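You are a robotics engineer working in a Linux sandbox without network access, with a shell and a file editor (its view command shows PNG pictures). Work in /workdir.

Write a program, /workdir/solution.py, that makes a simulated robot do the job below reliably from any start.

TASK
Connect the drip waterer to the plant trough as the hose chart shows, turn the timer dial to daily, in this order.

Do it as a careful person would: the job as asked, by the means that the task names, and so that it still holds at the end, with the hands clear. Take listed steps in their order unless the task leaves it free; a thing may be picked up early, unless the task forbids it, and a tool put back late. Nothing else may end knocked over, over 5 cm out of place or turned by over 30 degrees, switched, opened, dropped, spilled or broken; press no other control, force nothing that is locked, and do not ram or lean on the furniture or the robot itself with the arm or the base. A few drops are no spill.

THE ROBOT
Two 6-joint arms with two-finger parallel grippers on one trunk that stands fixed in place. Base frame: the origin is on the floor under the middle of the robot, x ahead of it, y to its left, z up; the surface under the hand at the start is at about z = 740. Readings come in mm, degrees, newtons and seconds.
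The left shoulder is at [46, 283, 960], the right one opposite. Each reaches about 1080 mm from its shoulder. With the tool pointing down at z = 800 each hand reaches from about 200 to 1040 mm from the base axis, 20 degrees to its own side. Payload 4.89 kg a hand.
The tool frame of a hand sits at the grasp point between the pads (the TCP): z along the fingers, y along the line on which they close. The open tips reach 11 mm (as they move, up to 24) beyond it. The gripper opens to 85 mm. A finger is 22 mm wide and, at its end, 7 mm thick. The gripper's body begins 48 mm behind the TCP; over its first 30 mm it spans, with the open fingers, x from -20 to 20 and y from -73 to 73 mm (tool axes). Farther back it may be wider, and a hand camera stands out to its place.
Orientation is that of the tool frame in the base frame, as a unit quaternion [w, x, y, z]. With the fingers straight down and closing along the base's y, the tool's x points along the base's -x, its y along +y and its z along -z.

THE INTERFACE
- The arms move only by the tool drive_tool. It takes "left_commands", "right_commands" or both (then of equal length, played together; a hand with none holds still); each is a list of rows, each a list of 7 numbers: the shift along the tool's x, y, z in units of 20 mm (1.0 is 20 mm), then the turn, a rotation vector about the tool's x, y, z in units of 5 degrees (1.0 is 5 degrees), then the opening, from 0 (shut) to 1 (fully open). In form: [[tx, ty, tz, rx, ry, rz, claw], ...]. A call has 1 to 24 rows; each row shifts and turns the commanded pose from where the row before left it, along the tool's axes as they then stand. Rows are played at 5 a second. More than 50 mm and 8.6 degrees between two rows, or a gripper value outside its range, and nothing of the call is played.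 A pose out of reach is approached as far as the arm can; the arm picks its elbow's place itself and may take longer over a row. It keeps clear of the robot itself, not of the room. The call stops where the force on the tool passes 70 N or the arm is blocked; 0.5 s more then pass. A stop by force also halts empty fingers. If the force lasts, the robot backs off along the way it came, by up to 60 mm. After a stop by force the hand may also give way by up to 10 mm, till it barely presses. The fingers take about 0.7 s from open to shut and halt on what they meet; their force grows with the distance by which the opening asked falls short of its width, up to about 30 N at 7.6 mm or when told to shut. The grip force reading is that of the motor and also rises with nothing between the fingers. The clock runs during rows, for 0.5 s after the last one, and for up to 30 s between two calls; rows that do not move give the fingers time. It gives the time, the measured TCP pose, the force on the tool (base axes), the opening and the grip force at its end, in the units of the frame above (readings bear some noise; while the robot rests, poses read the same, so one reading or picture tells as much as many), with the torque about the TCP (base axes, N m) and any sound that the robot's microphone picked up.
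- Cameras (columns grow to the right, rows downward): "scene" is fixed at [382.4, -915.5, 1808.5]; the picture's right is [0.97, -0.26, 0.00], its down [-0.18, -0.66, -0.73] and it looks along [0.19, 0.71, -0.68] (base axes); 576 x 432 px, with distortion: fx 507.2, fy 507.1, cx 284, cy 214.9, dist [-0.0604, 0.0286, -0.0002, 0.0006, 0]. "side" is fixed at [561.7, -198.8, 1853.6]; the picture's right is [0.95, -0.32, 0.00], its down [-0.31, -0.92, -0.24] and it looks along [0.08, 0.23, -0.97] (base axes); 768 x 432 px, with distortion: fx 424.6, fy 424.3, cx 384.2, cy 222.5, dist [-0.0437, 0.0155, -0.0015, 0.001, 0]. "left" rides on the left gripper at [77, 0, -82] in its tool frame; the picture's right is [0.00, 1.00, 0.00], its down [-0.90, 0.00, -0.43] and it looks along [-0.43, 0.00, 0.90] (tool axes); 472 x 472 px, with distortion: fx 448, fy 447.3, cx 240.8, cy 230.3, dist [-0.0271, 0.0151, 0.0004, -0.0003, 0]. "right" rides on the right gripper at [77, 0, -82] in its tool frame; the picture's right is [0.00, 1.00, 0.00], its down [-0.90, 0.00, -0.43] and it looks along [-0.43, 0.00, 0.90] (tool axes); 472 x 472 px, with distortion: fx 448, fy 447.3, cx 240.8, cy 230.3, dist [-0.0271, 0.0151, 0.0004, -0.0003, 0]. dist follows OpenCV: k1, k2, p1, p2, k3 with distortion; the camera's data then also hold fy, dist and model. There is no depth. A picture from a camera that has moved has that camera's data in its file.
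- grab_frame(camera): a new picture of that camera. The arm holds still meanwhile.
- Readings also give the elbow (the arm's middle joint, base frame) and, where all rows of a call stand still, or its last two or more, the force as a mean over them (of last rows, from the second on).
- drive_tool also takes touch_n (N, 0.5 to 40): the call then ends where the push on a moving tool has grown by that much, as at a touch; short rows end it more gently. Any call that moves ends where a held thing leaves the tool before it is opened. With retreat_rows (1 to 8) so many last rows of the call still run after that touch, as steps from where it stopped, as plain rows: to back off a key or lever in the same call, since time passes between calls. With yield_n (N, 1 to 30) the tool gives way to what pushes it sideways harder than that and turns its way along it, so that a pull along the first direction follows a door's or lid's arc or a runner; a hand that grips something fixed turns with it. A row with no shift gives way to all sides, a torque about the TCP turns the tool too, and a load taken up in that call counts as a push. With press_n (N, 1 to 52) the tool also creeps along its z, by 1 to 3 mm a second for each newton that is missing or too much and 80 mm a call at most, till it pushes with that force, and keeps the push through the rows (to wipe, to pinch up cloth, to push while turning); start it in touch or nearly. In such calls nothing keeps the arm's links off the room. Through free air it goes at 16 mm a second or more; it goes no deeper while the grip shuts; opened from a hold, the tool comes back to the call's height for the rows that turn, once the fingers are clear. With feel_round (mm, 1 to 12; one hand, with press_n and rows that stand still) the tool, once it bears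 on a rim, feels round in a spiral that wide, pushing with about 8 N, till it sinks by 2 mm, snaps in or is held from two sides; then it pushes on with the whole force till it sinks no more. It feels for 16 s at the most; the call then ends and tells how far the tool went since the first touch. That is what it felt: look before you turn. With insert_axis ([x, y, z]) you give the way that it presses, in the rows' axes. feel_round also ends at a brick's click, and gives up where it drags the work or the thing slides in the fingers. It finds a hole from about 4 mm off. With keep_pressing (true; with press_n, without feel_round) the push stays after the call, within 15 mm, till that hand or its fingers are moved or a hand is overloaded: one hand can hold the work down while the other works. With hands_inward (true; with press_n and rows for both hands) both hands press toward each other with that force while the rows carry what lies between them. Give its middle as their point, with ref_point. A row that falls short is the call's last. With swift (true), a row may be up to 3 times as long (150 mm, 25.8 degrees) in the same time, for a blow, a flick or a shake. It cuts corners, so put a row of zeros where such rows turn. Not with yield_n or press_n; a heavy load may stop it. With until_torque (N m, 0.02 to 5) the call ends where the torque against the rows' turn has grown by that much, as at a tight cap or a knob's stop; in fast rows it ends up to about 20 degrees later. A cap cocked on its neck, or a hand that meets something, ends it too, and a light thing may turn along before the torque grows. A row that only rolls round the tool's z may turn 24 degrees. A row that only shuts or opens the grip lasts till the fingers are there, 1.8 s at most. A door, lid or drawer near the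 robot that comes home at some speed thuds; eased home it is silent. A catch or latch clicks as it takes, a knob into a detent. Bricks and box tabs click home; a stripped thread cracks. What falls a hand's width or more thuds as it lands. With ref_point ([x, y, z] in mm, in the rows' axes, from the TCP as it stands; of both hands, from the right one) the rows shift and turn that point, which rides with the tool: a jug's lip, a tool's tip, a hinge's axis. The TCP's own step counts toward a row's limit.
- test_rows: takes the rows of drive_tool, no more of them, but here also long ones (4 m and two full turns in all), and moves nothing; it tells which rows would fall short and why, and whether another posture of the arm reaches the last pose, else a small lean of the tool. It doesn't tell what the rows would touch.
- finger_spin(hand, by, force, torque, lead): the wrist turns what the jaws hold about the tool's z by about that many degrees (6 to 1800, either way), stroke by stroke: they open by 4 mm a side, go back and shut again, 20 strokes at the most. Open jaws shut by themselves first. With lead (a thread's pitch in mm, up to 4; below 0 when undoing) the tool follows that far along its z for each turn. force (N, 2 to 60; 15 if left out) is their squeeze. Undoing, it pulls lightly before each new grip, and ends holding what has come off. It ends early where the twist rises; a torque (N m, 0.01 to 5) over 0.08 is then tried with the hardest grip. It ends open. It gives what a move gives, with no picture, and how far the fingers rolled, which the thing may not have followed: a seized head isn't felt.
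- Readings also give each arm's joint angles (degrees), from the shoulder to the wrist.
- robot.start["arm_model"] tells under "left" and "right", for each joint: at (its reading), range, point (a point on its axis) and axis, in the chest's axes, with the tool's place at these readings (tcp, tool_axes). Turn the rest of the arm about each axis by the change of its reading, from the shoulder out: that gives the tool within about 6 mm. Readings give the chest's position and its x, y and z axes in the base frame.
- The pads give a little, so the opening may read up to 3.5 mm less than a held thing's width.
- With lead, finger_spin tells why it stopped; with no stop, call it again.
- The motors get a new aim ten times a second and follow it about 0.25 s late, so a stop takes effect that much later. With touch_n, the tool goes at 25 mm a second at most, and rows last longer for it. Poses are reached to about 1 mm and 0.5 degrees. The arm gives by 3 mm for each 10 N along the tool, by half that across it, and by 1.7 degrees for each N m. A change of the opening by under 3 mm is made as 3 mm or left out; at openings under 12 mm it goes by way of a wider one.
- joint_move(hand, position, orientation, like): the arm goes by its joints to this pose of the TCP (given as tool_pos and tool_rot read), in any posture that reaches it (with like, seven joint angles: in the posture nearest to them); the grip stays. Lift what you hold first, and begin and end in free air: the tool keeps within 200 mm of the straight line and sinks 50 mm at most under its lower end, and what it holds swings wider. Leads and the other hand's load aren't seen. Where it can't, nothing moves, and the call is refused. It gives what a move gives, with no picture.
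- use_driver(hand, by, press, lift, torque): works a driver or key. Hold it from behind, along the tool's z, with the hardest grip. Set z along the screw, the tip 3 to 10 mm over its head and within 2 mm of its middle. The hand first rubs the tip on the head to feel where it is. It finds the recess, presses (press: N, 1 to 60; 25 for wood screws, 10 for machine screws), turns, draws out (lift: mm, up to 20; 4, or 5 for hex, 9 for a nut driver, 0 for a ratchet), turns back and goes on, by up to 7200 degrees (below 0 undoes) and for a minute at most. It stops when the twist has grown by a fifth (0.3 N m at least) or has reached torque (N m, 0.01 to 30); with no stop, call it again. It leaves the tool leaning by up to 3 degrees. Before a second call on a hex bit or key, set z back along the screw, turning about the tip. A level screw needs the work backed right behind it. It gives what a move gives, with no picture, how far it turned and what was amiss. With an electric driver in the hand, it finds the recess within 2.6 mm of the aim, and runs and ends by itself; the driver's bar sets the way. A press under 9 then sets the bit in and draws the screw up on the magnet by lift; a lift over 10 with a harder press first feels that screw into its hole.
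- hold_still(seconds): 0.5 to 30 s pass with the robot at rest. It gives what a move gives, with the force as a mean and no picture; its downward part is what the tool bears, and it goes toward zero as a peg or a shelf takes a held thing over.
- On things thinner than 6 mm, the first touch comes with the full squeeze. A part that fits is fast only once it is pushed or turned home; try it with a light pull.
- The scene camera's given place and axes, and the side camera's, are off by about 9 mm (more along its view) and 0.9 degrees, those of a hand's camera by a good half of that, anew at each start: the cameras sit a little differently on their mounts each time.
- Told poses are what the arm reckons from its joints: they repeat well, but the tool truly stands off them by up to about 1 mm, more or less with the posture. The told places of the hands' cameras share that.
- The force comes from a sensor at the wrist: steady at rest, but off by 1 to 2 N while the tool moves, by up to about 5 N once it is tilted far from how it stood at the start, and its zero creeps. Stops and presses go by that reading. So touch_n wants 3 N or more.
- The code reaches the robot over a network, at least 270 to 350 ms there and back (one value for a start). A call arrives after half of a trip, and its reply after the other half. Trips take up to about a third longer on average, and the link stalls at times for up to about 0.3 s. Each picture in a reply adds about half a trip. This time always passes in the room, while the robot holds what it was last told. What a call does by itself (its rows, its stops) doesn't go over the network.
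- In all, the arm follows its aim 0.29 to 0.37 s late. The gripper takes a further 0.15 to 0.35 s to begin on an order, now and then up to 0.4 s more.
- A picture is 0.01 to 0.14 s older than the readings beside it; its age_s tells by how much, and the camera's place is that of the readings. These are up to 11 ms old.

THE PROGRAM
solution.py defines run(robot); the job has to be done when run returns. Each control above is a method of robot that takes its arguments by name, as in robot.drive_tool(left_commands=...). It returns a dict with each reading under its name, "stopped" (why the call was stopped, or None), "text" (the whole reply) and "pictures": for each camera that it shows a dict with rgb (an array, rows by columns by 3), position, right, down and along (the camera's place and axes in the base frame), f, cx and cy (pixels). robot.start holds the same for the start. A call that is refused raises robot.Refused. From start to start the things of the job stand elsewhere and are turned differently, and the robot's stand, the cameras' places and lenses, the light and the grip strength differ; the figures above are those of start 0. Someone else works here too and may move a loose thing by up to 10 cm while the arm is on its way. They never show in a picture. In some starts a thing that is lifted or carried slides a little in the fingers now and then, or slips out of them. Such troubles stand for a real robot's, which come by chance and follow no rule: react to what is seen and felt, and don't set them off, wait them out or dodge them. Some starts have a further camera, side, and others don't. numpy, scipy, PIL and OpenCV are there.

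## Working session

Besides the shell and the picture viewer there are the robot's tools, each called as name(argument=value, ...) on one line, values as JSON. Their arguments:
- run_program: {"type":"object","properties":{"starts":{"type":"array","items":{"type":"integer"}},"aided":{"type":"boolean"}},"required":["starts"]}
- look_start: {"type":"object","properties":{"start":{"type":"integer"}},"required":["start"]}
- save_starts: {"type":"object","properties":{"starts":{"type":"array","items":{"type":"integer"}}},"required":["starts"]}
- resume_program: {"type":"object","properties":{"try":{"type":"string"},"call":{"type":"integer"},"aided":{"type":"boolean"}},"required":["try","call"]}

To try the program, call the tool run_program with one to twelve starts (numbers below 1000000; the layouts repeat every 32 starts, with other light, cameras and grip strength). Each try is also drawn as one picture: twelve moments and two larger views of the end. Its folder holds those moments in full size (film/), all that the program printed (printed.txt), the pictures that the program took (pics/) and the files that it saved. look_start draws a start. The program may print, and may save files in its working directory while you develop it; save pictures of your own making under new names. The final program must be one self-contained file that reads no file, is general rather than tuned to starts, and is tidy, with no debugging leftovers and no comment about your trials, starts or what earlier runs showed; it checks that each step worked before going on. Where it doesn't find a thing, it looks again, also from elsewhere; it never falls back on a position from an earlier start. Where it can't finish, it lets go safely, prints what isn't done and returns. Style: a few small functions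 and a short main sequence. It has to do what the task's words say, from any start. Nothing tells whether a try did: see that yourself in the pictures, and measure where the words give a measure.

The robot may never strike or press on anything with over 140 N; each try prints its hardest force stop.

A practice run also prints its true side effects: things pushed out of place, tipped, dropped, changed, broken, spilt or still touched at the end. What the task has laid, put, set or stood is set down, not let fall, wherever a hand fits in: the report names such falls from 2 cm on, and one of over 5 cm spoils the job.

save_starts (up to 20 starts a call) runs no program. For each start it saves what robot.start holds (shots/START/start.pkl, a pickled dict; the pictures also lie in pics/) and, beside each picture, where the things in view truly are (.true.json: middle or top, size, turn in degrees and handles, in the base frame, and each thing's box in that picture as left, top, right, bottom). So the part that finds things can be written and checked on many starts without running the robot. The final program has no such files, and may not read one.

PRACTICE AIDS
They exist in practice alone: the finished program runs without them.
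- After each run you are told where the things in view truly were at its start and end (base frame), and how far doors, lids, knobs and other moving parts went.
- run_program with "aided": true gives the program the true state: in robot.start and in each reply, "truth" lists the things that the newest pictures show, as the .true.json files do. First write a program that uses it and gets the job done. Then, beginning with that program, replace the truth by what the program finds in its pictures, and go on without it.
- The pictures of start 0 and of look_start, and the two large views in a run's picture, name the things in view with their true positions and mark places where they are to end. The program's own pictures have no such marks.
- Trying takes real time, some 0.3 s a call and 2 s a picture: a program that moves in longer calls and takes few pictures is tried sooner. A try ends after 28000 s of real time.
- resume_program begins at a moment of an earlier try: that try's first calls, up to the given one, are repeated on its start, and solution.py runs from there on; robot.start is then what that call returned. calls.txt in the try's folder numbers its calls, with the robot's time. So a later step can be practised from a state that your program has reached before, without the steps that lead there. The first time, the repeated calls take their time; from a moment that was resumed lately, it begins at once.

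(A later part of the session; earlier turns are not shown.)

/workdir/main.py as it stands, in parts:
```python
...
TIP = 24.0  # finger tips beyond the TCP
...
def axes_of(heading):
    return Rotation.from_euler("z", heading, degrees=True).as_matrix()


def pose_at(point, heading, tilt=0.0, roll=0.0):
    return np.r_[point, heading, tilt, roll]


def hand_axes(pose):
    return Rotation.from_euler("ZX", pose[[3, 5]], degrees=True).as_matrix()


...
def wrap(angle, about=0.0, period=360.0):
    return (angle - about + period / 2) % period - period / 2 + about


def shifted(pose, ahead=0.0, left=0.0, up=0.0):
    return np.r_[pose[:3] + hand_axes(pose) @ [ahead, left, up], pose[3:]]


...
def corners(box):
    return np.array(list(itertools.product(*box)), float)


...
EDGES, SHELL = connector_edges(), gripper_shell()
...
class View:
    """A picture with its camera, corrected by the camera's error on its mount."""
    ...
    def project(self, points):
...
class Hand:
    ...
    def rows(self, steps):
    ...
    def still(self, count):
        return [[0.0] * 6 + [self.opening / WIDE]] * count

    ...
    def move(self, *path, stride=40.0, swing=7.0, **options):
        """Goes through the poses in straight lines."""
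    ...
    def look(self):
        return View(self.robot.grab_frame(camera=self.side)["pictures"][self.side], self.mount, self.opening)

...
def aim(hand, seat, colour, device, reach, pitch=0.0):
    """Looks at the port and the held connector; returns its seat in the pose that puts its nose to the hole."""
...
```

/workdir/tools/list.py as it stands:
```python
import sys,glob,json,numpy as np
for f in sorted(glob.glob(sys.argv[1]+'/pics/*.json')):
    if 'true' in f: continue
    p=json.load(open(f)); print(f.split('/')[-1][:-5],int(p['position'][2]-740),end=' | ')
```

View /workdir/view/a.png

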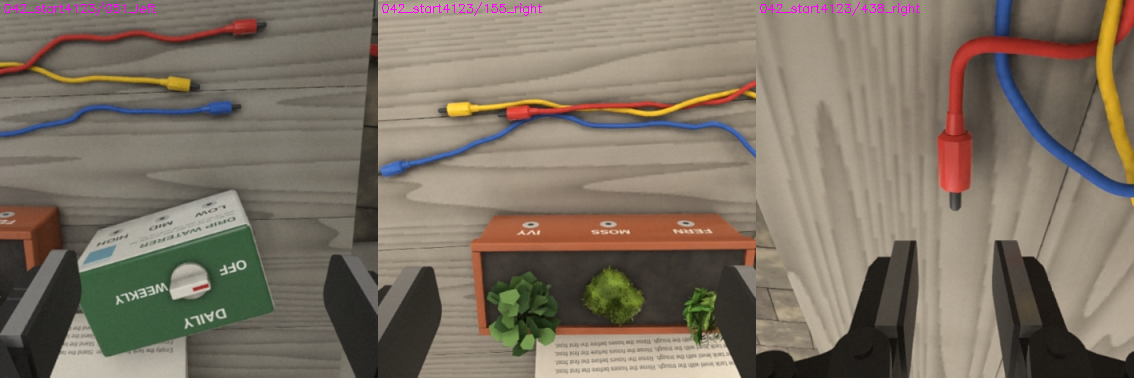

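run_program(starts=[4123,4155,4187])

```text
start 4123: the program ran to its end; ended at 898 s after 395 calls; force stops 0; side effects: none; picture: runs/043_start4123/film.png
truly, at the start (base frame, mm): yellow hose middle [667.0, -139.0, 745.0]; yellow connector middle [468.0, 67.0, 747.0], turned -139.0 degrees; yellow connector middle [882.0, -330.0, 747.0], turned 18.0 degrees; red hose middle [593.0, -100.0, 746.0]; red connector middle [367.0, 79.0, 748.0], turned -130.0 degrees; red connector middle [832.0, -262.0, 748.0], turned 111.0 degrees; blue hose middle [665.0, -72.0, 744.0]; blue connector middle [454.0, 124.0, 747.0], turned 37.0 degrees; blue connector middle [878.0, -268.0, 747.0], turned 35.0 degrees; timer dial middle [603.0, 210.0, 879.0], turned to 0.0 degrees (shut 0.0, open 180.0); drip waterer middle [630.0, 210.0, 805.0], turned -29.0 degrees
truly, at the end (base frame, mm): yellow hose middle [654.0, -37.0, 760.0]; yellow connector middle [544.0, 182.0, 778.0], turned -174.0 degrees; yellow connector middle [853.0, -133.0, 778.0], turned 122.0 degrees; red hose middle [543.0, 22.0, 764.0]; red connector middle [597.0, 152.0, 778.0], turned 149.0 degrees; red connector middle [727.0, 8.0, 778.0], turned 131.0 degrees; blue hose middle [642.0, -79.0, 756.0]; blue connector middle [652.0, 122.0, 778.0], turned -118.0 degrees; blue connector middle [791.0, -63.0, 778.0], turned 3.0 degrees; timer dial middle [603.0, 210.0, 879.0], turned to 89.5 degrees (shut 0.0, open 180.0); drip waterer middle [631.0, 210.0, 805.0], turned -29.0 degrees; hose chart middle [916.0, 209.0, 873.0], turned -45.0 degrees; plant trough middle [840.0, -18.0, 815.0], turned -48.0 degrees
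truly, parts that move: timer dial turns from 0 (shut) to 180 (open) degrees: 0 at the start, 0 to 89.5 on the way, 89.5 at the end; kit box lid flap turns from 90 (shut) to 0 (open) degrees: 0 at the start, 0 to 0 on the way, 0 at the end; kit box left lid wing turns from 90 (shut) to 0 (open) degrees: 0 at the start, 0 to 0 on the way, 0 at the end; kit box lid turns from 90 (shut) to 0 (open) degrees: 0 at the start, 0 to 0 on the way, 0 at the end; kit box right lid wing turns from 90 (shut) to 0 (open) degrees: 0 at the start, 0 to 0 on the way, 0 at the end; kit box back wall turns from 90 (shut) to 0 (open) degrees: -0 at the start, -0 to -0 on the way, -0 at the end
Trying again: the red connector did not click into the trough.
Trying again: the red connector did not click into the trough.
Done: the three hoses are connected and the timer is at daily.

start 4155: the program ran to its end; ended at 1400 s after 628 calls; force stops 0; side effects: none; picture: runs/043_start4155/film.png
truly, at the start (base frame, mm): yellow hose middle [667.0, -139.0, 745.0]; yellow connector middle [468.0, 67.0, 747.0], turned -139.0 degrees; yellow connector middle [882.0, -330.0, 747.0], turned 18.0 degrees; red hose middle [593.0, -100.0, 746.0]; red connector middle [367.0, 79.0, 748.0], turned -130.0 degrees; red connector middle [832.0, -262.0, 748.0], turned 111.0 degrees; blue hose middle [665.0, -72.0, 744.0]; blue connector middle [454.0, 124.0, 747.0], turned 37.0 degrees; blue connector middle [878.0, -268.0, 747.0], turned 35.0 degrees; timer dial middle [603.0, 210.0, 879.0], turned to 0.0 degrees (shut 0.0, open 180.0); drip waterer middle [630.0, 210.0, 805.0], turned -29.0 degrees
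truly, at the end (base frame, mm): yellow hose middle [638.0, -43.0, 758.0]; yellow connector middle [544.0, 182.0, 778.0], turned -171.0 degrees; yellow connector middle [853.0, -135.0, 778.0], turned 115.0 degrees; red hose middle [545.0, -7.0, 756.0]; red connector middle [597.0, 152.0, 778.0], turned 149.0 degrees; red connector middle [674.0, -43.0, 763.0], turned 166.0 degrees; blue hose middle [651.0, -81.0, 758.0]; blue connector middle [652.0, 122.0, 778.0], turned -178.0 degrees; blue connector middle [791.0, -64.0, 778.0], turned -33.0 degrees; timer dial middle [603.0, 210.0, 879.0], turned to 0.0 degrees (shut 0.0, open 180.0); plant trough middle [840.0, -19.0, 815.0], turned -48.0 degrees; drip waterer middle [630.0, 210.0, 805.0], turned -29.0 degrees; hose chart middle [916.0, 209.0, 873.0], turned -45.0 degrees
truly, parts that move: timer dial turns from 0 (shut) to 180 (open) degrees: 0 at the start, 0 to 0 on the way, 0 at the end; kit box lid flap turns from 90 (shut) to 0 (open) degrees: 0 at the start, 0 to 0 on the way, 0 at the end; kit box left lid wing turns from 90 (shut) to 0 (open) degrees: 0 at the start, 0 to 0 on the way, 0 at the end; kit box lid turns from 90 (shut) to 0 (open) degrees: 0 at the start, 0 to 0 on the way, 0 at the end; kit box right lid wing turns from 90 (shut) to 0 (open) degrees: 0 at the start, 0 to 0 on the way, 0 at the end; kit box back wall turns from 90 (shut) to 0 (open) degrees: -0 at the start, -0 to -0 on the way, -0 at the end
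Trying again: the red hose does not lie free where it was seen.
Trying again: the red connector did not click into the trough.
Trying again: the red connector has slid too far in the fingers.
Trying again: stopped in row 15 (right hand): the force on the tool changed by as much as was asked; the commanded pose now lies on the row's line, as far along as the tool got.
Trying again: the red connector does not lie free where it was seen.
Trying again: the red connector does not lie free where it was seen.
Trying again: the red connector does not lie free where it was seen.
Trying again: the red connector does not lie free where it was seen.
Trying again: the FERN port is not where it was seen.
Trying again: the red connector does not lie free where it was seen.
Not done: the hoses are not connected and the timer is not set, as the work on the trough did not come off.

start 4187: the program ran to its end; ended at 1486 s after 661 calls; force stops 0; side effects: none; picture: runs/043_start4187/film.png
truly, at the start (base frame, mm): yellow hose middle [667.0, -139.0, 745.0]; yellow connector middle [468.0, 67.0, 747.0], turned -139.0 degrees; yellow connector middle [882.0, -330.0, 747.0], turned 18.0 degrees; red hose middle [593.0, -100.0, 746.0]; red connector middle [367.0, 79.0, 748.0], turned -130.0 degrees; red connector middle [832.0, -262.0, 748.0], turned 111.0 degrees; blue hose middle [665.0, -72.0, 744.0]; blue connector middle [454.0, 124.0, 747.0], turned 37.0 degrees; blue connector middle [878.0, -268.0, 747.0], turned 35.0 degrees; timer dial middle [603.0, 210.0, 879.0], turned to 0.0 degrees (shut 0.0, open 180.0); drip waterer middle [630.0, 210.0, 805.0], turned -29.0 degrees
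truly, at the end (base frame, mm): yellow hose middle [630.0, -6.0, 773.0]; yellow connector middle [499.0, 207.0, 778.0], turned 154.0 degrees; yellow connector middle [853.0, -133.0, 778.0], turned 75.0 degrees; red hose middle [515.0, 17.0, 763.0]; red connector middle [535.0, 159.0, 778.0], turned 128.0 degrees; red connector middle [727.0, 7.0, 778.0], turned 131.0 degrees; blue hose middle [601.0, -70.0, 755.0]; blue connector middle [575.0, 111.0, 777.0], turned -143.0 degrees; blue connector middle [791.0, -64.0, 778.0], turned 36.0 degrees; timer dial middle [564.0, 212.0, 879.0], turned to 90.0 degrees (shut 0.0, open 180.0); drip waterer middle [589.0, 201.0, 805.0], turned -52.0 degrees; hose chart middle [916.0, 209.0, 873.0], turned -45.0 degrees; plant trough middle [840.0, -19.0, 815.0], turned -48.0 degrees
truly, parts that move: timer dial turns from 0 (shut) to 180 (open) degrees: 0 at the start, 0 to 90 on the way, 90 at the end; kit box lid flap turns from 90 (shut) to 0 (open) degrees: 0 at the start, 0 to 0 on the way, 0 at the end; kit box left lid wing turns from 90 (shut) to 0 (open) degrees: 0 at the start, 0 to 0 on the way, 0 at the end; kit box lid turns from 90 (shut) to 0 (open) degrees: 0 at the start, 0 to 0 on the way, 0 at the end; kit box right lid wing turns from 90 (shut) to 0 (open) degrees: 0 at the start, 0 to 0 on the way, 0 at the end; kit box back wall turns from 90 (shut) to 0 (open) degrees: -0 at the start, -0 to -0 on the way, -0 at the end
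Trying again: stopped in row 8 (right hand): the force on the tool changed by as much as was asked; the commanded pose now lies on the row's line, as far along as the tool got.
Trying again: stopped in row 6 (right hand): the force on the tool changed by as much as was asked; the commanded pose now lies on the row's line, as far along as the tool got.
Trying again: stopped in row 7 (right hand): the force on the tool changed by as much as was asked; the commanded pose now lies on the row's line, as far along as the tool got.
Trying again: stopped in row 9 (right hand): the force on the tool changed by as much as was asked; the commanded pose now lies on the row's line, as far along as the tool got.
Trying again: stopped in row 8 (right hand): the force on the tool changed by as much as was asked; the commanded pose now lies on the row's line, as far along as the tool got.
Trying again: stopped in row 8 (right hand): the force on the tool changed by as much as was asked; the commanded pose now lies on the row's line, as far along as the tool got.
Trying again: stopped in row 8 (right hand): the force on the tool changed by as much as was asked; the commanded pose now lies on the row's line, as far along as the tool got.
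Trying again: stopped in row 8 (right hand): the force on the tool changed by as much as was asked; the commanded pose now lies on the row's line, as far along as the tool got.
Trying again: stopped in row 9 (right hand): the force on the tool changed by as much as was asked; the commanded pose now lies on the row's line, as far along as the tool got.
Trying again: stopped in row 9 (right hand): the force on the tool changed by as much as was asked; the commanded pose now lies on the row's line, as far along as the tool got.
Trying again: stopped in row 5 (right hand): the force on the tool changed by as much as was asked; the commanded pose now lies on the row's line, as far along as the tool got.
Trying again: stopped in row 6 (right hand): the force on the tool changed by as much as was asked; the commanded pose now lies on the row's line, as far along as the tool got.
Trying again: the red connector has slid too far in the fingers.
Done: the three hoses are connected and the timer is at daily.
```

```bash
cd /workdir; for r in 043_start4123 023_start59; do echo == $r; awk '/SURVEY trough/{f=1} f' runs/$r/log.txt | grep -E "SHIFT|PLUG|held red|FEEL|PUSH|Trying|order|plan" | cut -c1-170 | head -52; done
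```

```text
== 043_start4123
   order {'yellow': -140, 'red': -132, 'blue': -120}
   plan yellow right [ 819. -284.  743.  -50.   15.    0.] room 16.6 gap 64.8
   PLUG yellow right goal [-90. -95.  51.] [15. -0.]
   FEEL 0.5 [-0.5 -3.2 -0.7]
   PUSH yellow trough 0 19 tilt [15.2 -0.3] snap [12.2 -0.7 -0.5] [-0.6 -2.6 -0.3]
   order {'blue': -122, 'red': 300}
   plan blue right [ 932. -300.  743.  -32.   15.    0.] room 100.0 gap 59.7
   PLUG blue right goal [-90.  -0.  51.] [15. -0.]
   FEEL 0.9 [ 0.2 -0.8 -0.1]
   PUSH blue trough 0 19 tilt [14.8  0.1] snap [12.7 -0.1 -0.1] [-0.4 -1.3 -0.8]
   order {'red': 300}
   SHIFT red right [532. -38. 740.  -4.   0.   0.] 328 0   [454.  26. 740. -19.   0.   0.] end [ 823. -190.  -11.] 
   order {'red': 300}
   SHIFT red right [516. -13. 740. -27.   0.   0.] 256 0   [490.  16. 740.   3.   0.   0.] end [ 738. -143.  -23.] 
   order {'red': -122}
   plan red right [ 699. -128.  743.  -36.   15.    0.] room -11.7 gap 19.2
   SHIFT red right [ 702. -130.  740.  -36.    0.    0.] 0 0 high  [659. -34. 740.  -6.   0.   0.] end [ 702. -130.  -36.] 
   order {'red': -92}
   plan red right [683. -69. 743.  -5.  15.   0.] room 5.1 gap 48.0
   PLUG red right goal [-90.  95.  51.] [15. -0.]
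   held red expected [2.  0.  2.9 0. ] seat [ 5.1 -1.6  2.9 -9. ] 0.69 0.22 0.71
   held red expected [4.5 0.  3.7 0. ] seat [ 3.7 -1.7  3.5  0.5] 0.69 0.27 0.82
   FEEL 0.3 [-1.3  0.2 -1.1]
   PUSH red trough 0 19 tilt [23.5 -0. ] None [12.6  0.3 -1.1] [-12.7  -8.1   1.8]
   held red expected [3.7 0.  3.5 0. ] seat [ 5.1 -1.9  3.5  0.2] 0.63 0.26 0.83
   FEEL 1.1 [-1.   0.1 -1.1]
   PUSH red trough 0 21 tilt [23.2 -0.2] None [14.7 -0.  -1.3] [-5.7 -6.1  0.6]
   held red expected [5.2 0.  3.5 0. ] seat [ 4.9 -1.8  3.4 -0.2] 0.74 0.27 0.81
   FEEL 0.7 [-0.7  1.  -1.5]
   PUSH red trough 2 22 tilt [25.2 -0.4] None [13.5  0.2 -0.8] [-11.9  -9.1   1.2]
   held red expected [4.8 0.  3.5 2. ] seat [ 5.3 -2.   3.1  2.5] 0.8 0.27 0.8
   FEEL 0.1 [-0.7  0.7 -1.7]
   PUSH red trough -2 22 tilt [21.2 -0.5] None [12.5  0.2 -1.7] [-15.4 -11.    0.3]
   held red expected [ 5.6  0.   2.7 -2. ] seat [ 6.8 -1.8  2.3 -2.8] 0.67 0.25 0.83
   FEEL 0.6 [-0.4 -0.4 -1.6]
   PUSH red trough 0 24 tilt [23.9 -0.8] None [14.1  0.1 -1.8] [-9.9 -6.7 -1.2]
Trying again: the red connector did not click into the trough.
   order {'red': -91}
   PLUG red right goal [-58.  95.  38.] [15. -0.]
   held red expected [1.5 0.  3.5 0. ] seat [ 4.3 -2.   3.4 -8.6] 0.64 0.21 0.82
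   held red expected [3.7 0.  4.  0. ] seat [ 4.3 -1.9  4.   0.1] 0.72 0.26 0.81
   FEEL -0.2 [-0.6  0.1 -1.2]
   PUSH red trough 0 19 tilt [23.5 -0.1] None [12.6  0.2 -0.8] [-11.4 -11.1   1.2]
   held red expected [4.3 0.  3.9 0. ] seat [ 4.8 -1.7  3.5 -0.2] 0.72 0.25 0.81
   FEEL 1.0 [-0.5 -0.3 -1.6]
   PUSH red trough 0 21 tilt [23.7 -0.5] None [13.5  0.2 -1.4] [-12.1  -7.4   0.5]
   held red expected [4.8 0.  3.5 0. ] seat [ 5.8 -1.9  3.1  0.2] 0.77 0.27 0.79
   FEEL 0.7 [-0.6  0.  -1.7]
   PUSH red trough 2 22 tilt [25.6 -0.3] None [13.8 -0.1 -1.3] [-8.8 -7.2 -1.5]
   held red expected [5.7 0.  3.3 2. ] seat [ 5.6 -1.8  3.4  2.6] 0.84 0.27 0.81
   FEEL 0.6 [-0.4  0.3 -1.3]
   PUSH red trough -2 22 tilt [21.5  0.1] None [13.5  0.7 -1.9] [-12.9  -9.4  -1. ]
== 023_start59
   order {'yellow': -141, 'red': -131, 'blue': -120}
   plan yellow right [ 819. -281.  743.  -46.   15.    0.] room 9.1 gap 65.3
   PLUG yellow right goal [-90. -95.  51.] [15. -0.]
   PUSH yellow trough 0 19 tilt [14.9  0.1] went 15.5 snap [15.5 -0.7  0. ] [-13.3  -9.7   2. ]
   order {'blue': -116, 'red': -115}
   plan blue right [ 932. -297.  743.  -35.   15.    0.] room 100.0 gap 57.2
   PLUG blue right goal [-90.   0.  51.] [15. -0.]
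   PUSH blue trough 0 19 tilt [14.2  0.1] went 15.6 snap [15.6  0.2  0.4] [-13.3 -10.5   2.7]
   order {'red': -103}
   plan red right [ 795. -201.  743.  -41.   15.    0.] room 14.0 gap 0.3
   SHIFT red right [ 797. -204.  745.  139.   25.    0.] 0 0   [ 750. -246.  745.  139.   25.    0.] end [ 797. -204.  -41.] 
   order {'red': -143}
   plan red right [ 756. -239.  743.  -67.   15.    0.] room 55.5 gap 34.2
   PLUG red right goal [-90.  95.  51.] [15. -0.]
   held red expected [2.1 0.  3.5 0. ] seat [ 5.8  0.3  3.3 -3.8] 0.73 0.25 0.85
   held red expected [5.5 0.  3.7 0. ] seat [ 4.8  0.2  3.7 -0.3] 0.82 0.27 0.87
   PUSH red trough 0 19 tilt [18.8 -0.5] went 15.7 snap [15.7 -0.  -0.4] [-13.1 -10.9   2.2]
```

```bash
cd /workdir && awk '/SURVEY trough/{f=1} f' runs/043_start4123/log.txt | grep -E "SHIFT|PLUG|held red|PUSH|Trying" | cut -c1-130 | tail -9; for r in 043_start4155 043_start4187; do echo == $r; awk '/SURVEY trough/{f=1} f' runs/$r/log.txt | grep -E "SHIFT|PLUG|held red|PUSH|Trying" | sed -e 's/: the force on the tool.*//' -e 's/  */ /g' | cut -c1-110 | head -44; done
```

```text
   PUSH red trough -2 22 tilt [21.5  0.1] None [13.5  0.7 -1.9] [-12.9  -9.4  -1. ]
   held red expected [ 5.9  0.   2.9 -2. ] seat [ 6.7 -2.2  2.9 -1.5] 0.64 0.24 0.76
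   PUSH red trough 0 24 tilt [23.5  0.5] None [13.  -0.2 -1. ] [-8.9 -4.6 -3.4]
Trying again: the red connector did not click into the trough.
   SHIFT red right [691. -72. 740.  -2.   0.   0.] 0 0   [664. -42. 740.  -2.   0.   0.] end [691. -72.  -2.] 
   PLUG red right goal [-90.  95.  51.] [15. -0.]
   held red expected [2.5 0.  3.6 0. ] seat [ 5.2 -1.8  3.6 -9.3] 0.7 0.22 0.7
   held red expected [4.6 0.  4.4 0. ] seat [ 4.5 -1.8  4.3  0.1] 0.71 0.27 0.79
   PUSH red trough 0 19 tilt [24.3  0.1] snap [16.  -0.  -0.9] [-6.8 -4.8 -0.8]
== 043_start4155
 PLUG yellow right goal [-90. -95. 51.] [15. -0.]
 PUSH yellow trough 0 19 tilt [15.1 -0.2] snap [12.2 -0.3 0.3] [-1. -1.3 0.3]
 SHIFT red right [ 776. -217. 740. 125. 0. 0.] 0 0 high [ 752. -239. 740. 140. 0. 0.] end [ 776. -217. -55.] 
 SHIFT red right [ 775. -219. 740. -48. 0. 0.] 0 0 high [ 751. -241. 740. -33. 0. 0.] end [ 775. -219. -48.] 
 SHIFT red right [ 773. -222. 740. 129. 0. 0.] 0 0 high [ 750. -243. 740. 144. 0. 0.] end [ 773. -222. -51.] 
 SHIFT red right [ 773. -225. 740. 129. 0. 0.] 0 0 high [ 749. -247. 740. 144. 0. 0.] end [ 773. -225. -51.] 
 SHIFT red right [ 781. -218. 740. -42. 0. 0.] 0 0 high [ 745. -250. 740. -42. 0. 0.] end [ 781. -218. -42.] 
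 SHIFT red right [ 782. -217. 740. -41. 0. 0.] 0 0 high [ 746. -249. 740. -41. 0. 0.] end [ 782. -217. -41.] 
 PLUG blue right goal [-90. -0. 51.] [15. -0.]
 PUSH blue trough 0 19 tilt [15. 0.1] snap [12.5 -0.1 -0.1] [-2.3 -1.9 -1.1]
 SHIFT red right [ 781. -213. 740. -39. 0. 0.] 0 0 [ 745. -245. 740. -39. 0. 0.] end [ 781. -213. -39.] 
Trying again: the red hose does not lie free where it was seen.
 SHIFT red right [ 781. -213. 740. 142. 0. 0.] 0 0 [ 745. -245. 740. 142. 0. 0.] end [ 781. -213. -38.] 
 PLUG red right goal [-90. 95. 51.] [15. -0.]
 held red expected [2.2 0. 3.6 0. ] seat [ 6.2 -1.2 3.6 -8.6] 0.63 0.24 0.82
 held red expected [5.6 0. 4.5 0. ] seat [ 6.5 -1.2 4.5 0.5] 0.68 0.27 0.84
 PUSH red trough 0 19 tilt [23.1 -0.1] None [12.6 0.1 -0.8] [-11.1 -11.7 0.8]
 held red expected [6.5 0. 4.4 0. ] seat [ 7. -1.1 3.9 -0.6] 0.63 0.27 0.84
 PUSH red trough 0 21 tilt [23.6 -0.1] None [13.5 0.1 -1.2] [-10.9 -10.6 2.9]
 held red expected [7. 0. 4. 0.] seat [ 6.1 -1.2 4.1 0.5] 0.66 0.28 0.82
 PUSH red trough 2 22 tilt [25.3 -0.2] None [13.6 0.1 -0.8] [ -8.6 -10.7 2.5]
 held red expected [6. 0. 4.2 2. ] seat [ 6.9 -0.9 4.1 2.4] 0.8 0.3 0.83
 PUSH red trough -2 22 tilt [21.4 -0.1] None [12.9 0.4 -1.7] [-0.7 -0.6 -0.4]
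 held red expected [ 7.1 0. 3.6 -2. ] seat [ 6.9 -1. 3.4 -2.5] 0.64 0.27 0.83
 PUSH red trough 0 24 tilt [23.9 -0.1] None [13.7 -0.3 -1.6] [-10.5 -10.9 2. ]
Trying again: the red connector did not click into the trough.
 PLUG red right goal [-58. 95. 38.] [15. -0.]
 held red expected [1.9 0. 4.1 0. ] seat [ 3.6 -0.8 4.1 10.9] 0.57 0.23 0.98
Trying again: the red connector has slid too far in the fingers.
 SHIFT red right [ 684. -199. 740. -31. 0. 0.] 0 0 high [ 660. -221. 740. -16. 0. 0.] end [ 684. -199. -31.] 
 SHIFT red right [ 677. -201. 740. -27. 0. 0.] 0 0 high [696. -78. 740. -12. 0. 0.] end [ 677. -201. -27.] 
 SHIFT red right [ 661. -145. 740. 10. 0. 0.] 40 0 [693. -36. 740. 25. 0. 0.] end [ 677. -180. -25.] 
 SHIFT red right [ 719. -118. 740. 14. 0. 0.] 0 0 high [655. -95. 740. 29. 0. 0.] end [ 719. -118. 14.] 
 SHIFT red right [ 647. -114. 740. 42. 0. 0.] 40 0 [654. -1. 740. 42. 0. 0.] end [ 681. -137. 6.] 
Trying again: stopped in row 15 (right hand)
 SHIFT red right [ 673. -166. 740. 178. 0. 0.] 0 0 high [694. -94. 740. 178. 0. 0.] end [ 673. -166. -2.] 
 SHIFT red right [ 695. -102. 740. 22. 0. 0.] 0 0 high [679. -36. 740. 22. 0. 0.] end [ 695. -102. 22.] 
 SHIFT red right [676. -65. 740. 39. 0. 0.] 0 0 high [673. -14. 740. 39. 0. 0.] end [676. -65. 39.] 
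 SHIFT red right [668. -46. 740. 44. 0. 0.] 0 0 [679. -10. 740. 44. 0. 0.] end [668. -46. 44.] 
 SHIFT red right [670. -42. 740. 48. 0. 0.] 0 0 [668. -16. 740. 48. 0. 0.] end [670. -42. 48.] 
 PLUG red right goal [-90. 95. 51.] [15. -0.]
Trying again: the red connector does not lie free where it was seen.
 PLUG red right goal [-58. 95. 38.] [15. -0.]
Trying again: the red connector does not lie free where it was seen.
== 043_start4187
 PLUG yellow right goal [-90. -95. 51.] [15. -0.]
 PUSH yellow trough 0 19 tilt [15.4 -0.2] snap [13.2 -0.3 -0.4] [-15.6 -8.2 2.3]
 PLUG blue right goal [-90. -0. 51.] [15. -0.]
 PUSH blue trough 0 19 tilt [15.1 -0. ] snap [13.9 0.2 0.3] [-12.4 -8.9 1.4]
 SHIFT red right [ 662. -122. 740. -46. 0. 0.] 172 0 bundled [ 638. -143. 740. -61. 0. 0.] end [ 818. -192. -2
Trying again: stopped in row 8 (right hand)
 SHIFT red right [ 783. -165. 740. -11. 0. 0.] 40 0 bundled [ 723. -218. 740. -26. 0. 0.] end [ 827. -175. 6.]
Trying again: stopped in row 6 (right hand)
 SHIFT red right [ 789. -162. 740. 162. 0. 0.] 40 0 bundled [ 717. -226. 740. 162. 0. 0.] end [ 830. -180. -6.
Trying again: stopped in row 7 (right hand)
 SHIFT red right [532. -38. 740. -4. 0. 0.] 340 0 [591. 16. 740. -34. 0. 0.] end [ 835. -184. -21.] 
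 SHIFT red right [ 715. -124. 740. -13. 0. 0.] 136 0 bundled [ 652. -126. 740. -43. 0. 0.] end [ 841. -175. -1
Trying again: stopped in row 9 (right hand)
 SHIFT red right [510. -7. 740. -37. 0. 0.] 352 0 [484. -3. 740. -7. 0. 0.] end [ 832. -147. 15.] 
 SHIFT red right [ 713. -123. 740. -16. 0. 0.] 88 0 bundled [623. -70. 740. 14. 0. 0.] end [ 799. -145. -10.] 
Trying again: stopped in row 8 (right hand)
 SHIFT red right [ 701. -120. 740. 166. 0. 0.] 100 0 bundled [611. -66. 740. 196. 0. 0.] end [ 799. -141. -8.]
Trying again: stopped in row 8 (right hand)
 SHIFT red right [ 644. -103. 740. -33. 0. 0.] 160 0 bundled [553. -49. 740. -3. 0. 0.] end [ 799. -140. -7.] 
Trying again: stopped in row 8 (right hand)
 SHIFT red right [ 665. -115. 740. 157. 0. 0.] 136 0 bundled [575. -61. 740. 187. 0. 0.] end [ 798. -149. -11.
Trying again: stopped in row 8 (right hand)
 SHIFT red right [570. -42. 740. 136. 0. 0.] 244 0 bundled [492. 22. 740. 166. 0. 0.] end [ 792. -144. -7.] 
Trying again: stopped in row 9 (right hand)
 SHIFT red right [ 718. -122. 740. 164. 0. 0.] 76 0 bundled [651. -48. 740. 164. 0. 0.] end [ 791. -141. -10.]
Trying again: stopped in row 9 (right hand)
 SHIFT red right [620. -78. 740. -33. 0. 0.] 184 0 bundled [529. -25. 740. -3. 0. 0.] end [ 794. -127. -1.] 
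 SHIFT yellow right [ 665. -126. 740. -1. 0. 0.] 112 0 bundled [587. -62. 740. 29. 0. 0.] end [777. -91. 49.] 
 SHIFT yellow right [710. -40. 740. 70. 0. 0.] 0 0 [658. -6. 740. 70. 0. 0.] end [710. -40. 70.] 
 PLUG yellow right goal [-90. -95. 51.] [15. -0.]
 PUSH yellow trough 0 19 tilt [21.5 0.3] snap [15. -0.1 -0.8] [-10.9 -3.9 -1.1]
 SHIFT red right [ 778. -160. 740. -16. 0. 0.] 40 0 bundled [ 707. -223. 740. -46. 0. 0.] end [ 817. -174. 3.]
Trying again: stopped in row 5 (right hand)
 SHIFT red right [ 783. -157. 740. 160. 0. 0.] 40 0 bundled [ 712. -221. 740. 160. 0. 0.] end [ 820. -174. 22.
Trying again: stopped in row 6 (right hand)
 SHIFT red right [516. -9. 740. -10. 0. 0.] 340 0 [426. 45. 740. 20. 0. 0.] end [ 821. -161. -17.] 
 PLUG red right goal [-90. 95. 51.] [15. -0.]
 held red expected [1.6 0. 4. 0. ] seat [ 3.9 -0.8 4.1 -9. ] 0.63 0.26 0.81
 held red expected [3.2 0. 4.7 0. ] seat [ 9. -0.6 5. -7.8] 0.59 0.29 0.9
 PUSH red trough 0 19 tilt [31.9 -0.2] None [15.7 0.2 -0.2] [-9.2 -4.1 -1.3]
 held red expected [8.2 0. 6.1 0. ] seat [ 11.7 -0.9 7. -14.4] 0.89 0.4 0.89
Trying again: the red connector has slid too far in the fingers.
 PLUG red right goal [-58. 95. 38.] [15. -0.]
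 held red expected [3. 0. 4.1 0. ] seat [ 5.2 -0.6 4.5 -10.3] 0.63 0.26 0.84
```

```bash
cd /workdir && grep -E "CALIB right" runs/043_start4123/log.txt; grep -E "held (yellow|blue)" runs/043_start4123/log.txt | tail -4 | cut -c1-100; python3 tools/list.py runs/043_start4123 | tr '|' '\n' | awk '$2<135' | tr '\n' ' '; ls tools; cat runs/043_start4123/pics/*_right.json | head -c 700
```

```text
CALIB right [ -3.47  -1.93   8.24   0.17  -0.14  -0.03 800.98 -57.77  42.49] was [799.5 -56.7  42.4] 11 rms 0.14
   held yellow expected [2.2 0.  3.2 0. ] seat [ 2.9 -1.6  3.2 -0.3] 0.93 0.27 0.95
   held yellow expected [2.9 0.  3.2 0. ] seat [ 1.9 -2.6  3.  -0.1] 0.99 0.28 0.92
   held blue expected [2.2 0.  3.3 0. ] seat [ 1.5 -2.2  3.2  0.2] 0.84 0.23 0.74
   held blue expected [1.6 0.  3.2 0. ] seat [ 1.7 -2.3  3.2  0.2] 0.87 0.25 0.67
 065_left 133   067_left 117   091_left 133   093_left 115   137_right 132   139_right 115   145_right 115   177_right 132   179_right 116   205_right 132   207_right 116   299_right 132   302_right 98   307_right 99   312_right 100   318_right 95   323_right 105   349_right 118   351_right 99   356_right 99   362_right 99   367_right 94   372_right 104   416_right 132   418_right 97    aimset.py
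b1.py
base.py
cam.py
colstat.py
dbg_cal.py
dbg_held.py
dbg_locate.py
dbg_size.py
dev.py
exp1.py
final_v9.py
fold.py
heldprof.py
heldset.py
heldtest.py
layouts.py
layouts2.py
lint.py
list.py
log.sh
main_v1.py
main_v2.py
main_v3.py
main_v4.py
main_v5.py
main_v6.py
main_v7.py
main_v8.py
main_v9.py
masktest.py
mkresume.py
mont.py
pics.py
places.pkl
scr.py
summ.py
test_static.py
ways.py
{"position": [457.8, -173.4, 1237.4], "right": [-0.0007, 1.0, -0.0007], "down": [0.9018, 0.0009, 0.4321], "along": [0.4321, -0.0003, -0.9018], "f": 448.0, "cx": 240.8, "cy": 230.3, "fy": 447.3, "dist": [-0.0271, 0.0151, 0.0004, -0.0003, 0], "model": "radial", "age_s": 0.021}{"position": [682.7, -169.0, 1197.5], "right": [-0.6101, 0.7923, -0.0035], "down": [0.7641, 0.5896, 0.262], "along": [0.2096, 0.1572, -0.9651], "f": 448.0, "cx": 240.8, "cy": 230.3, "fy": 447.3, "dist": [-0.0271, 0.0151, 0.0004, -0.0003, 0], "model": "radial", "age_s": 0.023}{"position": [640.0, -201.6, 1096.1], "right": [-0.6781, 0.7349, -0.0014], "down": [0.6341, 0.586, 0.5045], "along": [0.3716, 0.3412, -0.8634], "f": 
```

```bash
cd /workdir && cat tools/heldprof.py | head -50; cat tools/heldset.py | head -30
```

```text
import sys,pickle; sys.path[:0]=['.','tools']
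from main import *
np.set_printoptions(precision=2,suppress=True,linewidth=200)
data=pickle.load(open('/tmp/held.pkl','rb'))
def maker(view,pose):
    image = cv2.GaussianBlur(np.sqrt(view.picture["rgb"].astype(np.float32)), (0, 0), 0.6)
    weights = np.r_[[0.5] * 3, [1.5] * 3, np.ones(len(EDGES) - 6)]
    def fit(seats):
        seats = np.atleast_2d(seats)
        pitched = Rotation.from_euler("y", -seats[:, 3:], degrees=True).as_matrix()
        points = np.einsum("sij,epj->sepi", pitched, EDGES) + seats[:, None, None, :3]
        pixels = view.project(points @ hand_axes(pose).T + pose[:3])
        across = (pixels[:, :, -1:] - pixels[:, :, :1])[..., ::-1] * [1, -1]
        across /= np.linalg.norm(across, axis=-1, keepdims=True)
        sides = [cv2.remap(image, side.reshape(len(seats), -1, 2).astype(np.float32), None, cv2.INTER_LINEAR)
                 for side in (pixels + across, pixels - across)]
        contrast = np.linalg.norm((sides[0] - sides[1]).reshape(*pixels.shape[:3], 3).mean(2), axis=-1)
        return np.average(np.log1p(contrast), 1, weights)
    return fit
def profile(view,pose,seat,ts=(-12,-8,-4,0,4,8,12,16)):
    fit=maker(view,pose)
    cam=(view.place-pose[:3])@hand_axes(pose)
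    ray=seat[:3]+[0,0,5]-cam; ray/=np.linalg.norm(ray)
    n=np.cross(ray,[0,1,0]); n/=np.linalg.norm(n)
    out=[]
    for t in ts:
        g=corners([np.arange(-2,2.1,0.2),np.arange(-0.6,0.7,0.3),np.arange(-8,9,1.5)])
        seats=np.c_[seat[:3]+t*ray+g[:,:1]*n+g[:,1:2]*[0,1,0], seat[3]+g[:,2]]
        s=fit(seats); k=s.argmax(); out.append((s[k],seats[k]))
    return out
if __name__=='__main__':
    sel=[d for d in data if '1049' in d[0]]+data[::25]
    for f,v,pose,c,exp,seat,sc in sel:
        o=profile(v,pose,seat); b=max(o,key=lambda x:x[0])
        print(f[5:].replace('/pics',''),c[0],seat,np.array([x[0] for x in o]),b[1].round(1))
import sys,glob,pickle; sys.path[:0]=['.','tools']
from heldtest import *
out=[]
for d in sorted(glob.glob('runs/02[0-9]_start*')):
    run=d[5:]
    try:
        for f,v,pose,c,exp,seat,sc in cases(run): out.append((f,v,pose,c,exp,seat,sc))
    except Exception as e: print('skip',run,str(e)[:80])
print(len(out)); pickle.dump(out,open('/tmp/held.pkl','wb'))
```

```bash
cd /workdir && cat tools/heldtest.py | head -32; cat > tools/pitchprof.py <<'EOF'
import sys,json,re; sys.path[:0]=['.','tools']
from main import *
from PIL import Image
np.set_printoptions(precision=2,suppress=True,linewidth=200)
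def load(run,name,mount=None):
    side=name.split('_')[1]
    if mount is None:
        txt=open(f'runs/{run}/log.txt').read()
        mount=np.array([float(x) for x in re.search(r'CALIB %s \[([^\]]*)\]'%side,txt).group(1).split()][:6])
    p=json.load(open(f'runs/{run}/pics/{name}.json')); p['rgb']=np.array(Image.open(f'runs/{run}/pics/{name}.png').convert('RGB'))
    C=np.array([[0,1,0],[-0.9018,0,-0.4321],[-0.4321,0,0.9018]]); A=np.array([p['right'],p['down'],p['along']]).T@C
    tcp=np.array(p['position'])-A@[77,0,-82]
    h,r,pi=Rotation.from_matrix(A).as_euler('ZXY',degrees=True)
    return View(p,mount,0.0),pose_at(tcp+TIP*A[:,2],h,wrap(180-pi),r)
def maker(view,pose):
    image = cv2.GaussianBlur(np.sqrt(view.picture["rgb"].astype(np.float32)), (0, 0), 0.6)
    weights = np.r_[[0.5] * 3, [1.5] * 3, np.ones(len(EDGES) - 6)]
    def pix(seats):
        pitched = Rotation.from_euler("y", -seats[:, 3:], degrees=True).as_matrix()
        points = np.einsum("sij,epj->sepi", pitched, EDGES) + seats[:, None, None, :3]
        return view.project(points @ hand_axes(pose).T + pose[:3])
    def fit(seats):
        seats = np.atleast_2d(seats); pixels=pix(seats)
        across = (pixels[:, :, -1:] - pixels[:, :, :1])[..., ::-1] * [1, -1]
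        across /= np.linalg.norm(across, axis=-1, keepdims=True)
        sides = [cv2.remap(image, side.reshape(len(seats), -1, 2).astype(np.float32), None, cv2.INTER_LINEAR)
                 for side in (pixels + across, pixels - across)]
        contrast = np.linalg.norm((sides[0] - sides[1]).reshape(*pixels.shape[:3], 3).mean(2), axis=-1)
        return np.average(np.log1p(contrast), 1, weights)
    return fit,pix
if __name__=='__main__':
    run=sys.argv[1]; rows=[]
    for name in sys.argv[2:]:
        v,pose=load(run,name); fit,pix=maker(v,pose); out=[]
        for pt in range(-40,21,5):
            g=corners([np.arange(-4,16,0.25),np.arange(-3.5,2,0.5),np.arange(1,8,1.5),[pt]]); s=fit(g); out.append((s.max(),g[s.argmax()]))
        b=max(out,key=lambda x:x[0]); print(name,pose[4].round(),np.array([o[0] for o in out]),b[1])
        crop=lambda im: im[260*4:430*4,180*4:310*4]
        big=cv2.resize(v.picture['rgb'],None,fx=4,fy=4,interpolation=cv2.INTER_CUBIC); big=(255*(big/255.)**0.7).astype(np.uint8); o=big.copy()
        for e in pix(b[1][None])[0]: cv2.polylines(o,[((e+0.5)*4).astype(np.int32)],False,(0,255,0),1)
        rows.append(crop(o))
    Image.fromarray(np.hstack(rows)).resize((len(rows)*390,510)).save('view/a.png')
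EOF
python3 tools/pitchprof.py 043_start4123 205_right 299_right 302_right 323_right 418_right
```

```text
import sys,re,glob,io,contextlib; sys.path[:0]=['.','tools']
import main
from main import *; from pics import pic
np.set_printoptions(precision=1,suppress=True,linewidth=170)
def pose_of(p):
    R=np.array([p['right'],p['down'],p['along']]); c,s=np.cos(np.radians(25.5)),np.sin(np.radians(25.5))
    y=R[0]; z=c*R[2]-s*R[1]; x=np.cross(y,z)
    tcp=np.array(p['position'])-77*x+82*z
    h,r,pt=Rotation.from_matrix(np.c_[x,y,z]).as_euler('ZXY',degrees=True)
    return pose_at(tcp+24*z,h,wrap(180-pt),r)
def cases(run):
    t=open(f'runs/{run}/log.txt').read()
    cal={m[0]:np.array([float(x) for x in m[1].split()]) for m in re.findall(r'CALIB (\w+) \[([^\]]*)\]',t)}
    held=re.findall(r'held (\w+) expected \[([^\]]*)\] seat \[([^\]]*)\] ([\d.]+)',t)
    out=[]
    for f in sorted(glob.glob(f'runs/{run}/pics/*_left.png')+glob.glob(f'runs/{run}/pics/*_right.png')):
        p=pic(f); pose=pose_of(p)
        if pose[2]<795: out.append((f,p,pose,cal[f.split('_')[-1][:-4]][:6]))
    assert len(out)==len(held),(run,len(out),len(held))
    return [(f,View(p,m,0),pose,h[0],np.array(h[1].split(),float),np.array(h[2].split(),float),float(h[3])) for (f,p,pose,m),h in zip(out,held)]
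if __name__=='__main__':
  for run in sys.argv[1:]:
    for f,v,pose,c,exp,seat,sc in cases(run):
        b=io.StringIO()
        with contextlib.redirect_stdout(b):
            try: r=held_connector(v,pose,c,exp)
            except Trouble: r=None
        if r is None or np.abs(r-seat)[:3].max()>0.5 or abs(r[3]-seat[3])>1.5: print(f[5:], 'was',seat,sc,'now',b.getvalue().strip())
205_right 15.0 [0.66 0.72 0.74 0.65 0.6  0.56 0.61 0.64 0.84 0.67 0.63 0.63 0.62] [ 0.  -1.   5.5  0. ]
299_right 14.0 [0.59 0.61 0.75 0.6  0.54 0.57 0.7  0.57 0.58 0.55 0.54 0.63 0.59] [ 13.5  -1.    4.  -30. ]
302_right 24.0 [0.6  0.7  0.7  0.8  0.84 0.65 0.57 0.6  0.66 0.61 0.58 0.57 0.61] [ 14.5  -1.    5.5 -20. ]
323_right 21.0 [0.63 0.67 0.71 0.66 0.66 0.6  0.55 0.6  0.7  0.6  0.54 0.54 0.59] [ 12.75  -1.     7.   -30.  ]
418_right 24.0 [0.59 0.61 0.7  0.76 0.77 0.64 0.59 0.53 0.72 0.63 0.61 0.57 0.58] [ 12.25  -1.     7.   -20.  ]
```

View /workdir/view/a.png

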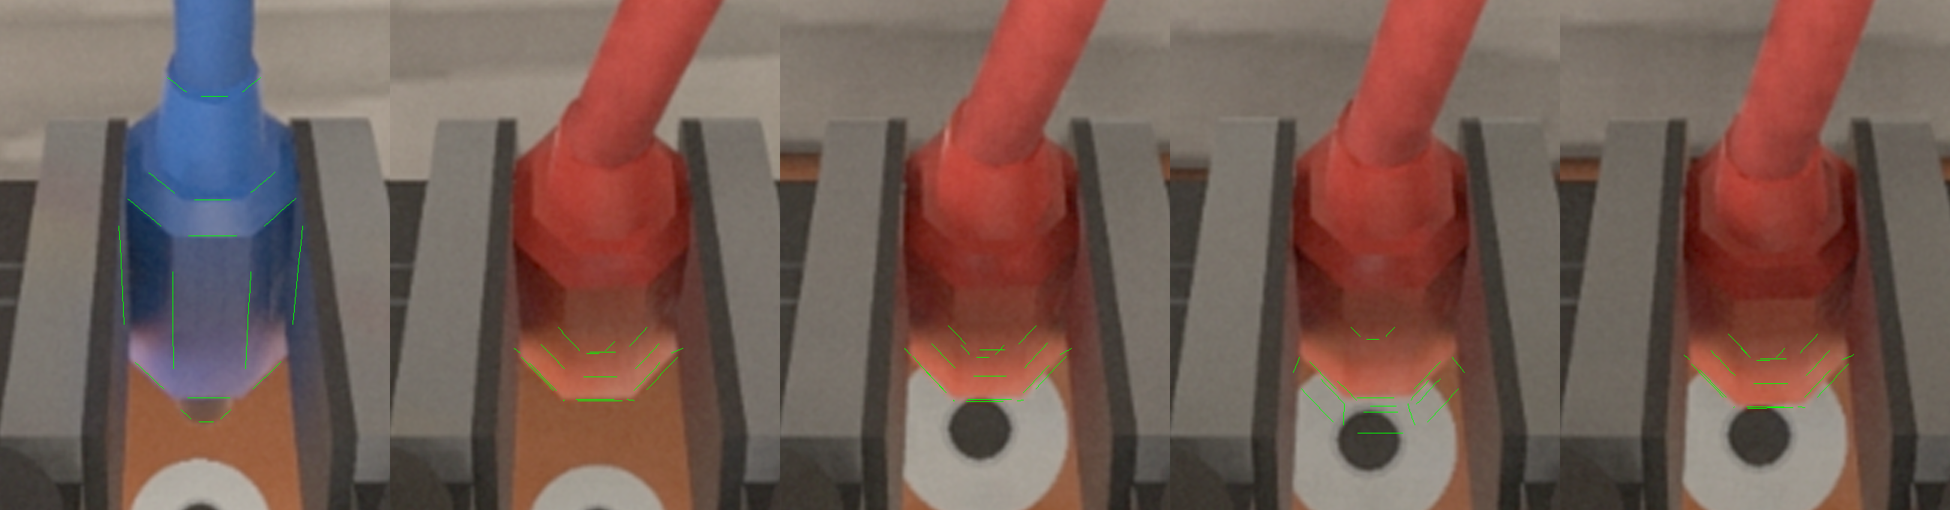

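```bash
cd /workdir && cat > tools/callof.py <<'EOF'
import sys,glob,os
run=sys.argv[1]
pics=sorted(os.path.basename(f)[:-4] for f in glob.glob(f'runs/{run}/pics/*.png') if not os.path.basename(f).startswith('000'))
calls=[l.split() for l in open(f'runs/{run}/calls.txt') if 'grab_frame' in l]
for p,c in zip(pics,calls):
    if p[:3] in sys.argv[2:]: print(p,c[:2])
EOF
python3 tools/callof.py 043_start4123 299 302 418; grep "locate trough" runs/043_start4123/log.txt | sed -n '8p'
cat > /tmp/body.py <<'EOF'
    hand = hands[1]; hand.origin = hand.pose()
    seat = np.array([2., 0, 2.9, 0])
    seat, mouth = aim(hand, seat, 'red', trough, 9.0)
    def rel(): return ((hand.pose() - mouth)[:3] @ axes_of(mouth[3])).round(1)
    hand.move(shifted(mouth, -16), stride=12.0, swing=4.0)
    seat, mouth = aim(hand, seat, 'red', trough, 6.0)
    hand.move(shifted(mouth, -3), stride=3.0)
    for d in (0, 3, 5, 7, 8, 9, 10, 11, 12, 13, 14, 15, 16, 17):
        hand.reading = robot.drive_tool(right_commands=hand.rows(np.array([shifted(mouth, d)])) + hand.still(2))
        A = axes_of(mouth[3])
        print(d, rel(), 'F', (hand['wrist_force'] @ A).round(1), 'T', (hand['ft_torque'] @ A).round(2), hand['grip_width'], hand.reading.get('heard'))
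        if d in (9, 13, 17): hand.look()
        if np.linalg.norm(hand['wrist_force']) > 30 or 'heard' in hand.reading: break
    hand.look()
EOF
python3 tools/mkresume.py 043_start4123 /tmp/body.py
```

```text
299_right ['257', '575.2']
302_right ['259', '578.9']
418_right ['368', '845.0']
   locate trough [799.5 -56.9  42.2   1.6] moved [-1.6  0.2 -0.1] 1.0 439
```

resume_program(try="043_start4123", call=256)

```text
start 4123: the program ran to its end; ended at 608 s after 23 calls; force stops 0; side effects: drip red hose b is still touched; picture: runs/044_start4123/film.png
truly, at the start (base frame, mm): yellow hose middle [667.0, -139.0, 745.0]; yellow connector middle [468.0, 67.0, 747.0], turned -139.0 degrees; yellow connector middle [882.0, -330.0, 747.0], turned 18.0 degrees; red hose middle [593.0, -100.0, 746.0]; red connector middle [367.0, 79.0, 748.0], turned -130.0 degrees; red connector middle [832.0, -262.0, 748.0], turned 111.0 degrees; blue hose middle [665.0, -72.0, 744.0]; blue connector middle [454.0, 124.0, 747.0], turned 37.0 degrees; blue connector middle [878.0, -268.0, 747.0], turned 35.0 degrees; timer dial middle [603.0, 210.0, 879.0], turned to 0.0 degrees (shut 0.0, open 180.0); drip waterer middle [630.0, 210.0, 805.0], turned -29.0 degrees
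truly, at the end (base frame, mm): yellow hose middle [657.0, -38.0, 763.0]; yellow connector middle [544.0, 182.0, 778.0], turned -173.0 degrees; yellow connector middle [854.0, -133.0, 778.0], turned 122.0 degrees; red hose middle [543.0, 22.0, 768.0]; red connector middle [598.0, 152.0, 778.0], turned 149.0 degrees; red connector middle [727.0, 7.0, 780.0], turned 138.0 degrees; blue hose middle [642.0, -77.0, 757.0]; blue connector middle [652.0, 122.0, 778.0], turned -106.0 degrees; blue connector middle [793.0, -61.0, 778.0], turned -10.0 degrees; timer dial middle [603.0, 210.0, 879.0], turned to 0.0 degrees (shut 0.0, open 180.0); plant trough middle [843.0, -17.0, 815.0], turned -49.0 degrees; drip waterer middle [631.0, 210.0, 805.0], turned -29.0 degrees; hose chart middle [916.0, 209.0, 873.0], turned -45.0 degrees
truly, parts that move: timer dial turns from 0 (shut) to 180 (open) degrees: 0 at the start, 0 to 0 on the way, 0 at the end; kit box lid flap turns from 90 (shut) to 0 (open) degrees: 0 at the start, 0 to 0 on the way, 0 at the end; kit box left lid wing turns from 90 (shut) to 0 (open) degrees: 0 at the start, 0 to 0 on the way, 0 at the end; kit box lid turns from 90 (shut) to 0 (open) degrees: 0 at the start, 0 to 0 on the way, 0 at the end; kit box right lid wing turns from 90 (shut) to 0 (open) degrees: 0 at the start, 0 to 0 on the way, 0 at the end; kit box back wall turns from 90 (shut) to 0 (open) degrees: -0 at the start, -0 to -0 on the way, -0 at the end
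   hole FERN 0.98 0.2 [0.4 0. ]
   held red expected [2.  0.  2.9 0. ] seat [ 5.4 -1.7  2.8 -8.9] 0.64 0.22 0.73
   hole FERN 0.96 0.24 [0. 0.]
   held red expected [4.9 0.  3.6 0. ] seat [ 3.9 -1.9  3.5 -0.1] 0.73 0.27 0.85
0 [ 0.4  0.1 -0.3] F [-0.6  0.3 -2.1] T [ 0.01 -0.14 -0.01] 14.8 None
3 [ 2.6 -0.3 -0.6] F [-0.7  1.  -1.3] T [-0.09 -0.12 -0.04] 14.8 None
5 [ 4.4  0.3 -0.1] F [-3.2  0.4 -3.5] T [-0.06 -0.02 -0.05] 14.8 None
7 [ 6.6  0.2 -1.3] F [-4.  -0.2 -3.9] T [0.   0.08 0.01] 14.8 None
8 [ 7.  -0.1 -1.1] F [-5.6  0.7 -6.2] T [-0.04  0.13 -0.01] 14.8 None
9 [ 9.4 -0.1 -1.3] F [-5.2 -0.  -7.1] T [-0.09  0.11 -0.05] 14.8 None
10 [ 9.4  0.  -1.2] F [-5.2  0.2 -9.9] T [-0.07  0.2  -0.04] 14.8 None
11 [ 9.9  0.2 -0.6] F [ -7.1  -0.5 -11.3] T [-0.02  0.33 -0.01] 14.8 None
12 [12.9  1.3 -0.2] F [ -6.5   1.8 -11.5] T [0.01 0.33 0.03] 14.8 None
13 [12.9  1.  -0.2] F [ -3.3   4.4 -11.5] T [0.1  0.4  0.14] 14.8 None
14 [13.   1.  -0.2] F [ -8.9   6.6 -10.6] T [0.16 0.42 0.2 ] 14.8 None
15 [15.2  1.7 -0. ] F [ -8.6  11.1 -10.7] T [0.06 0.48 0.23] 14.8 None
16 [16.1  1.5  0.4] F [ -8.3  13.9 -10.9] T [0.11 0.47 0.3 ] 14.8 None
17 [17.   0.2  0.6] F [ -9.6  14.2 -11.7] T [0.21 0.19 0.37] 14.8 None
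```

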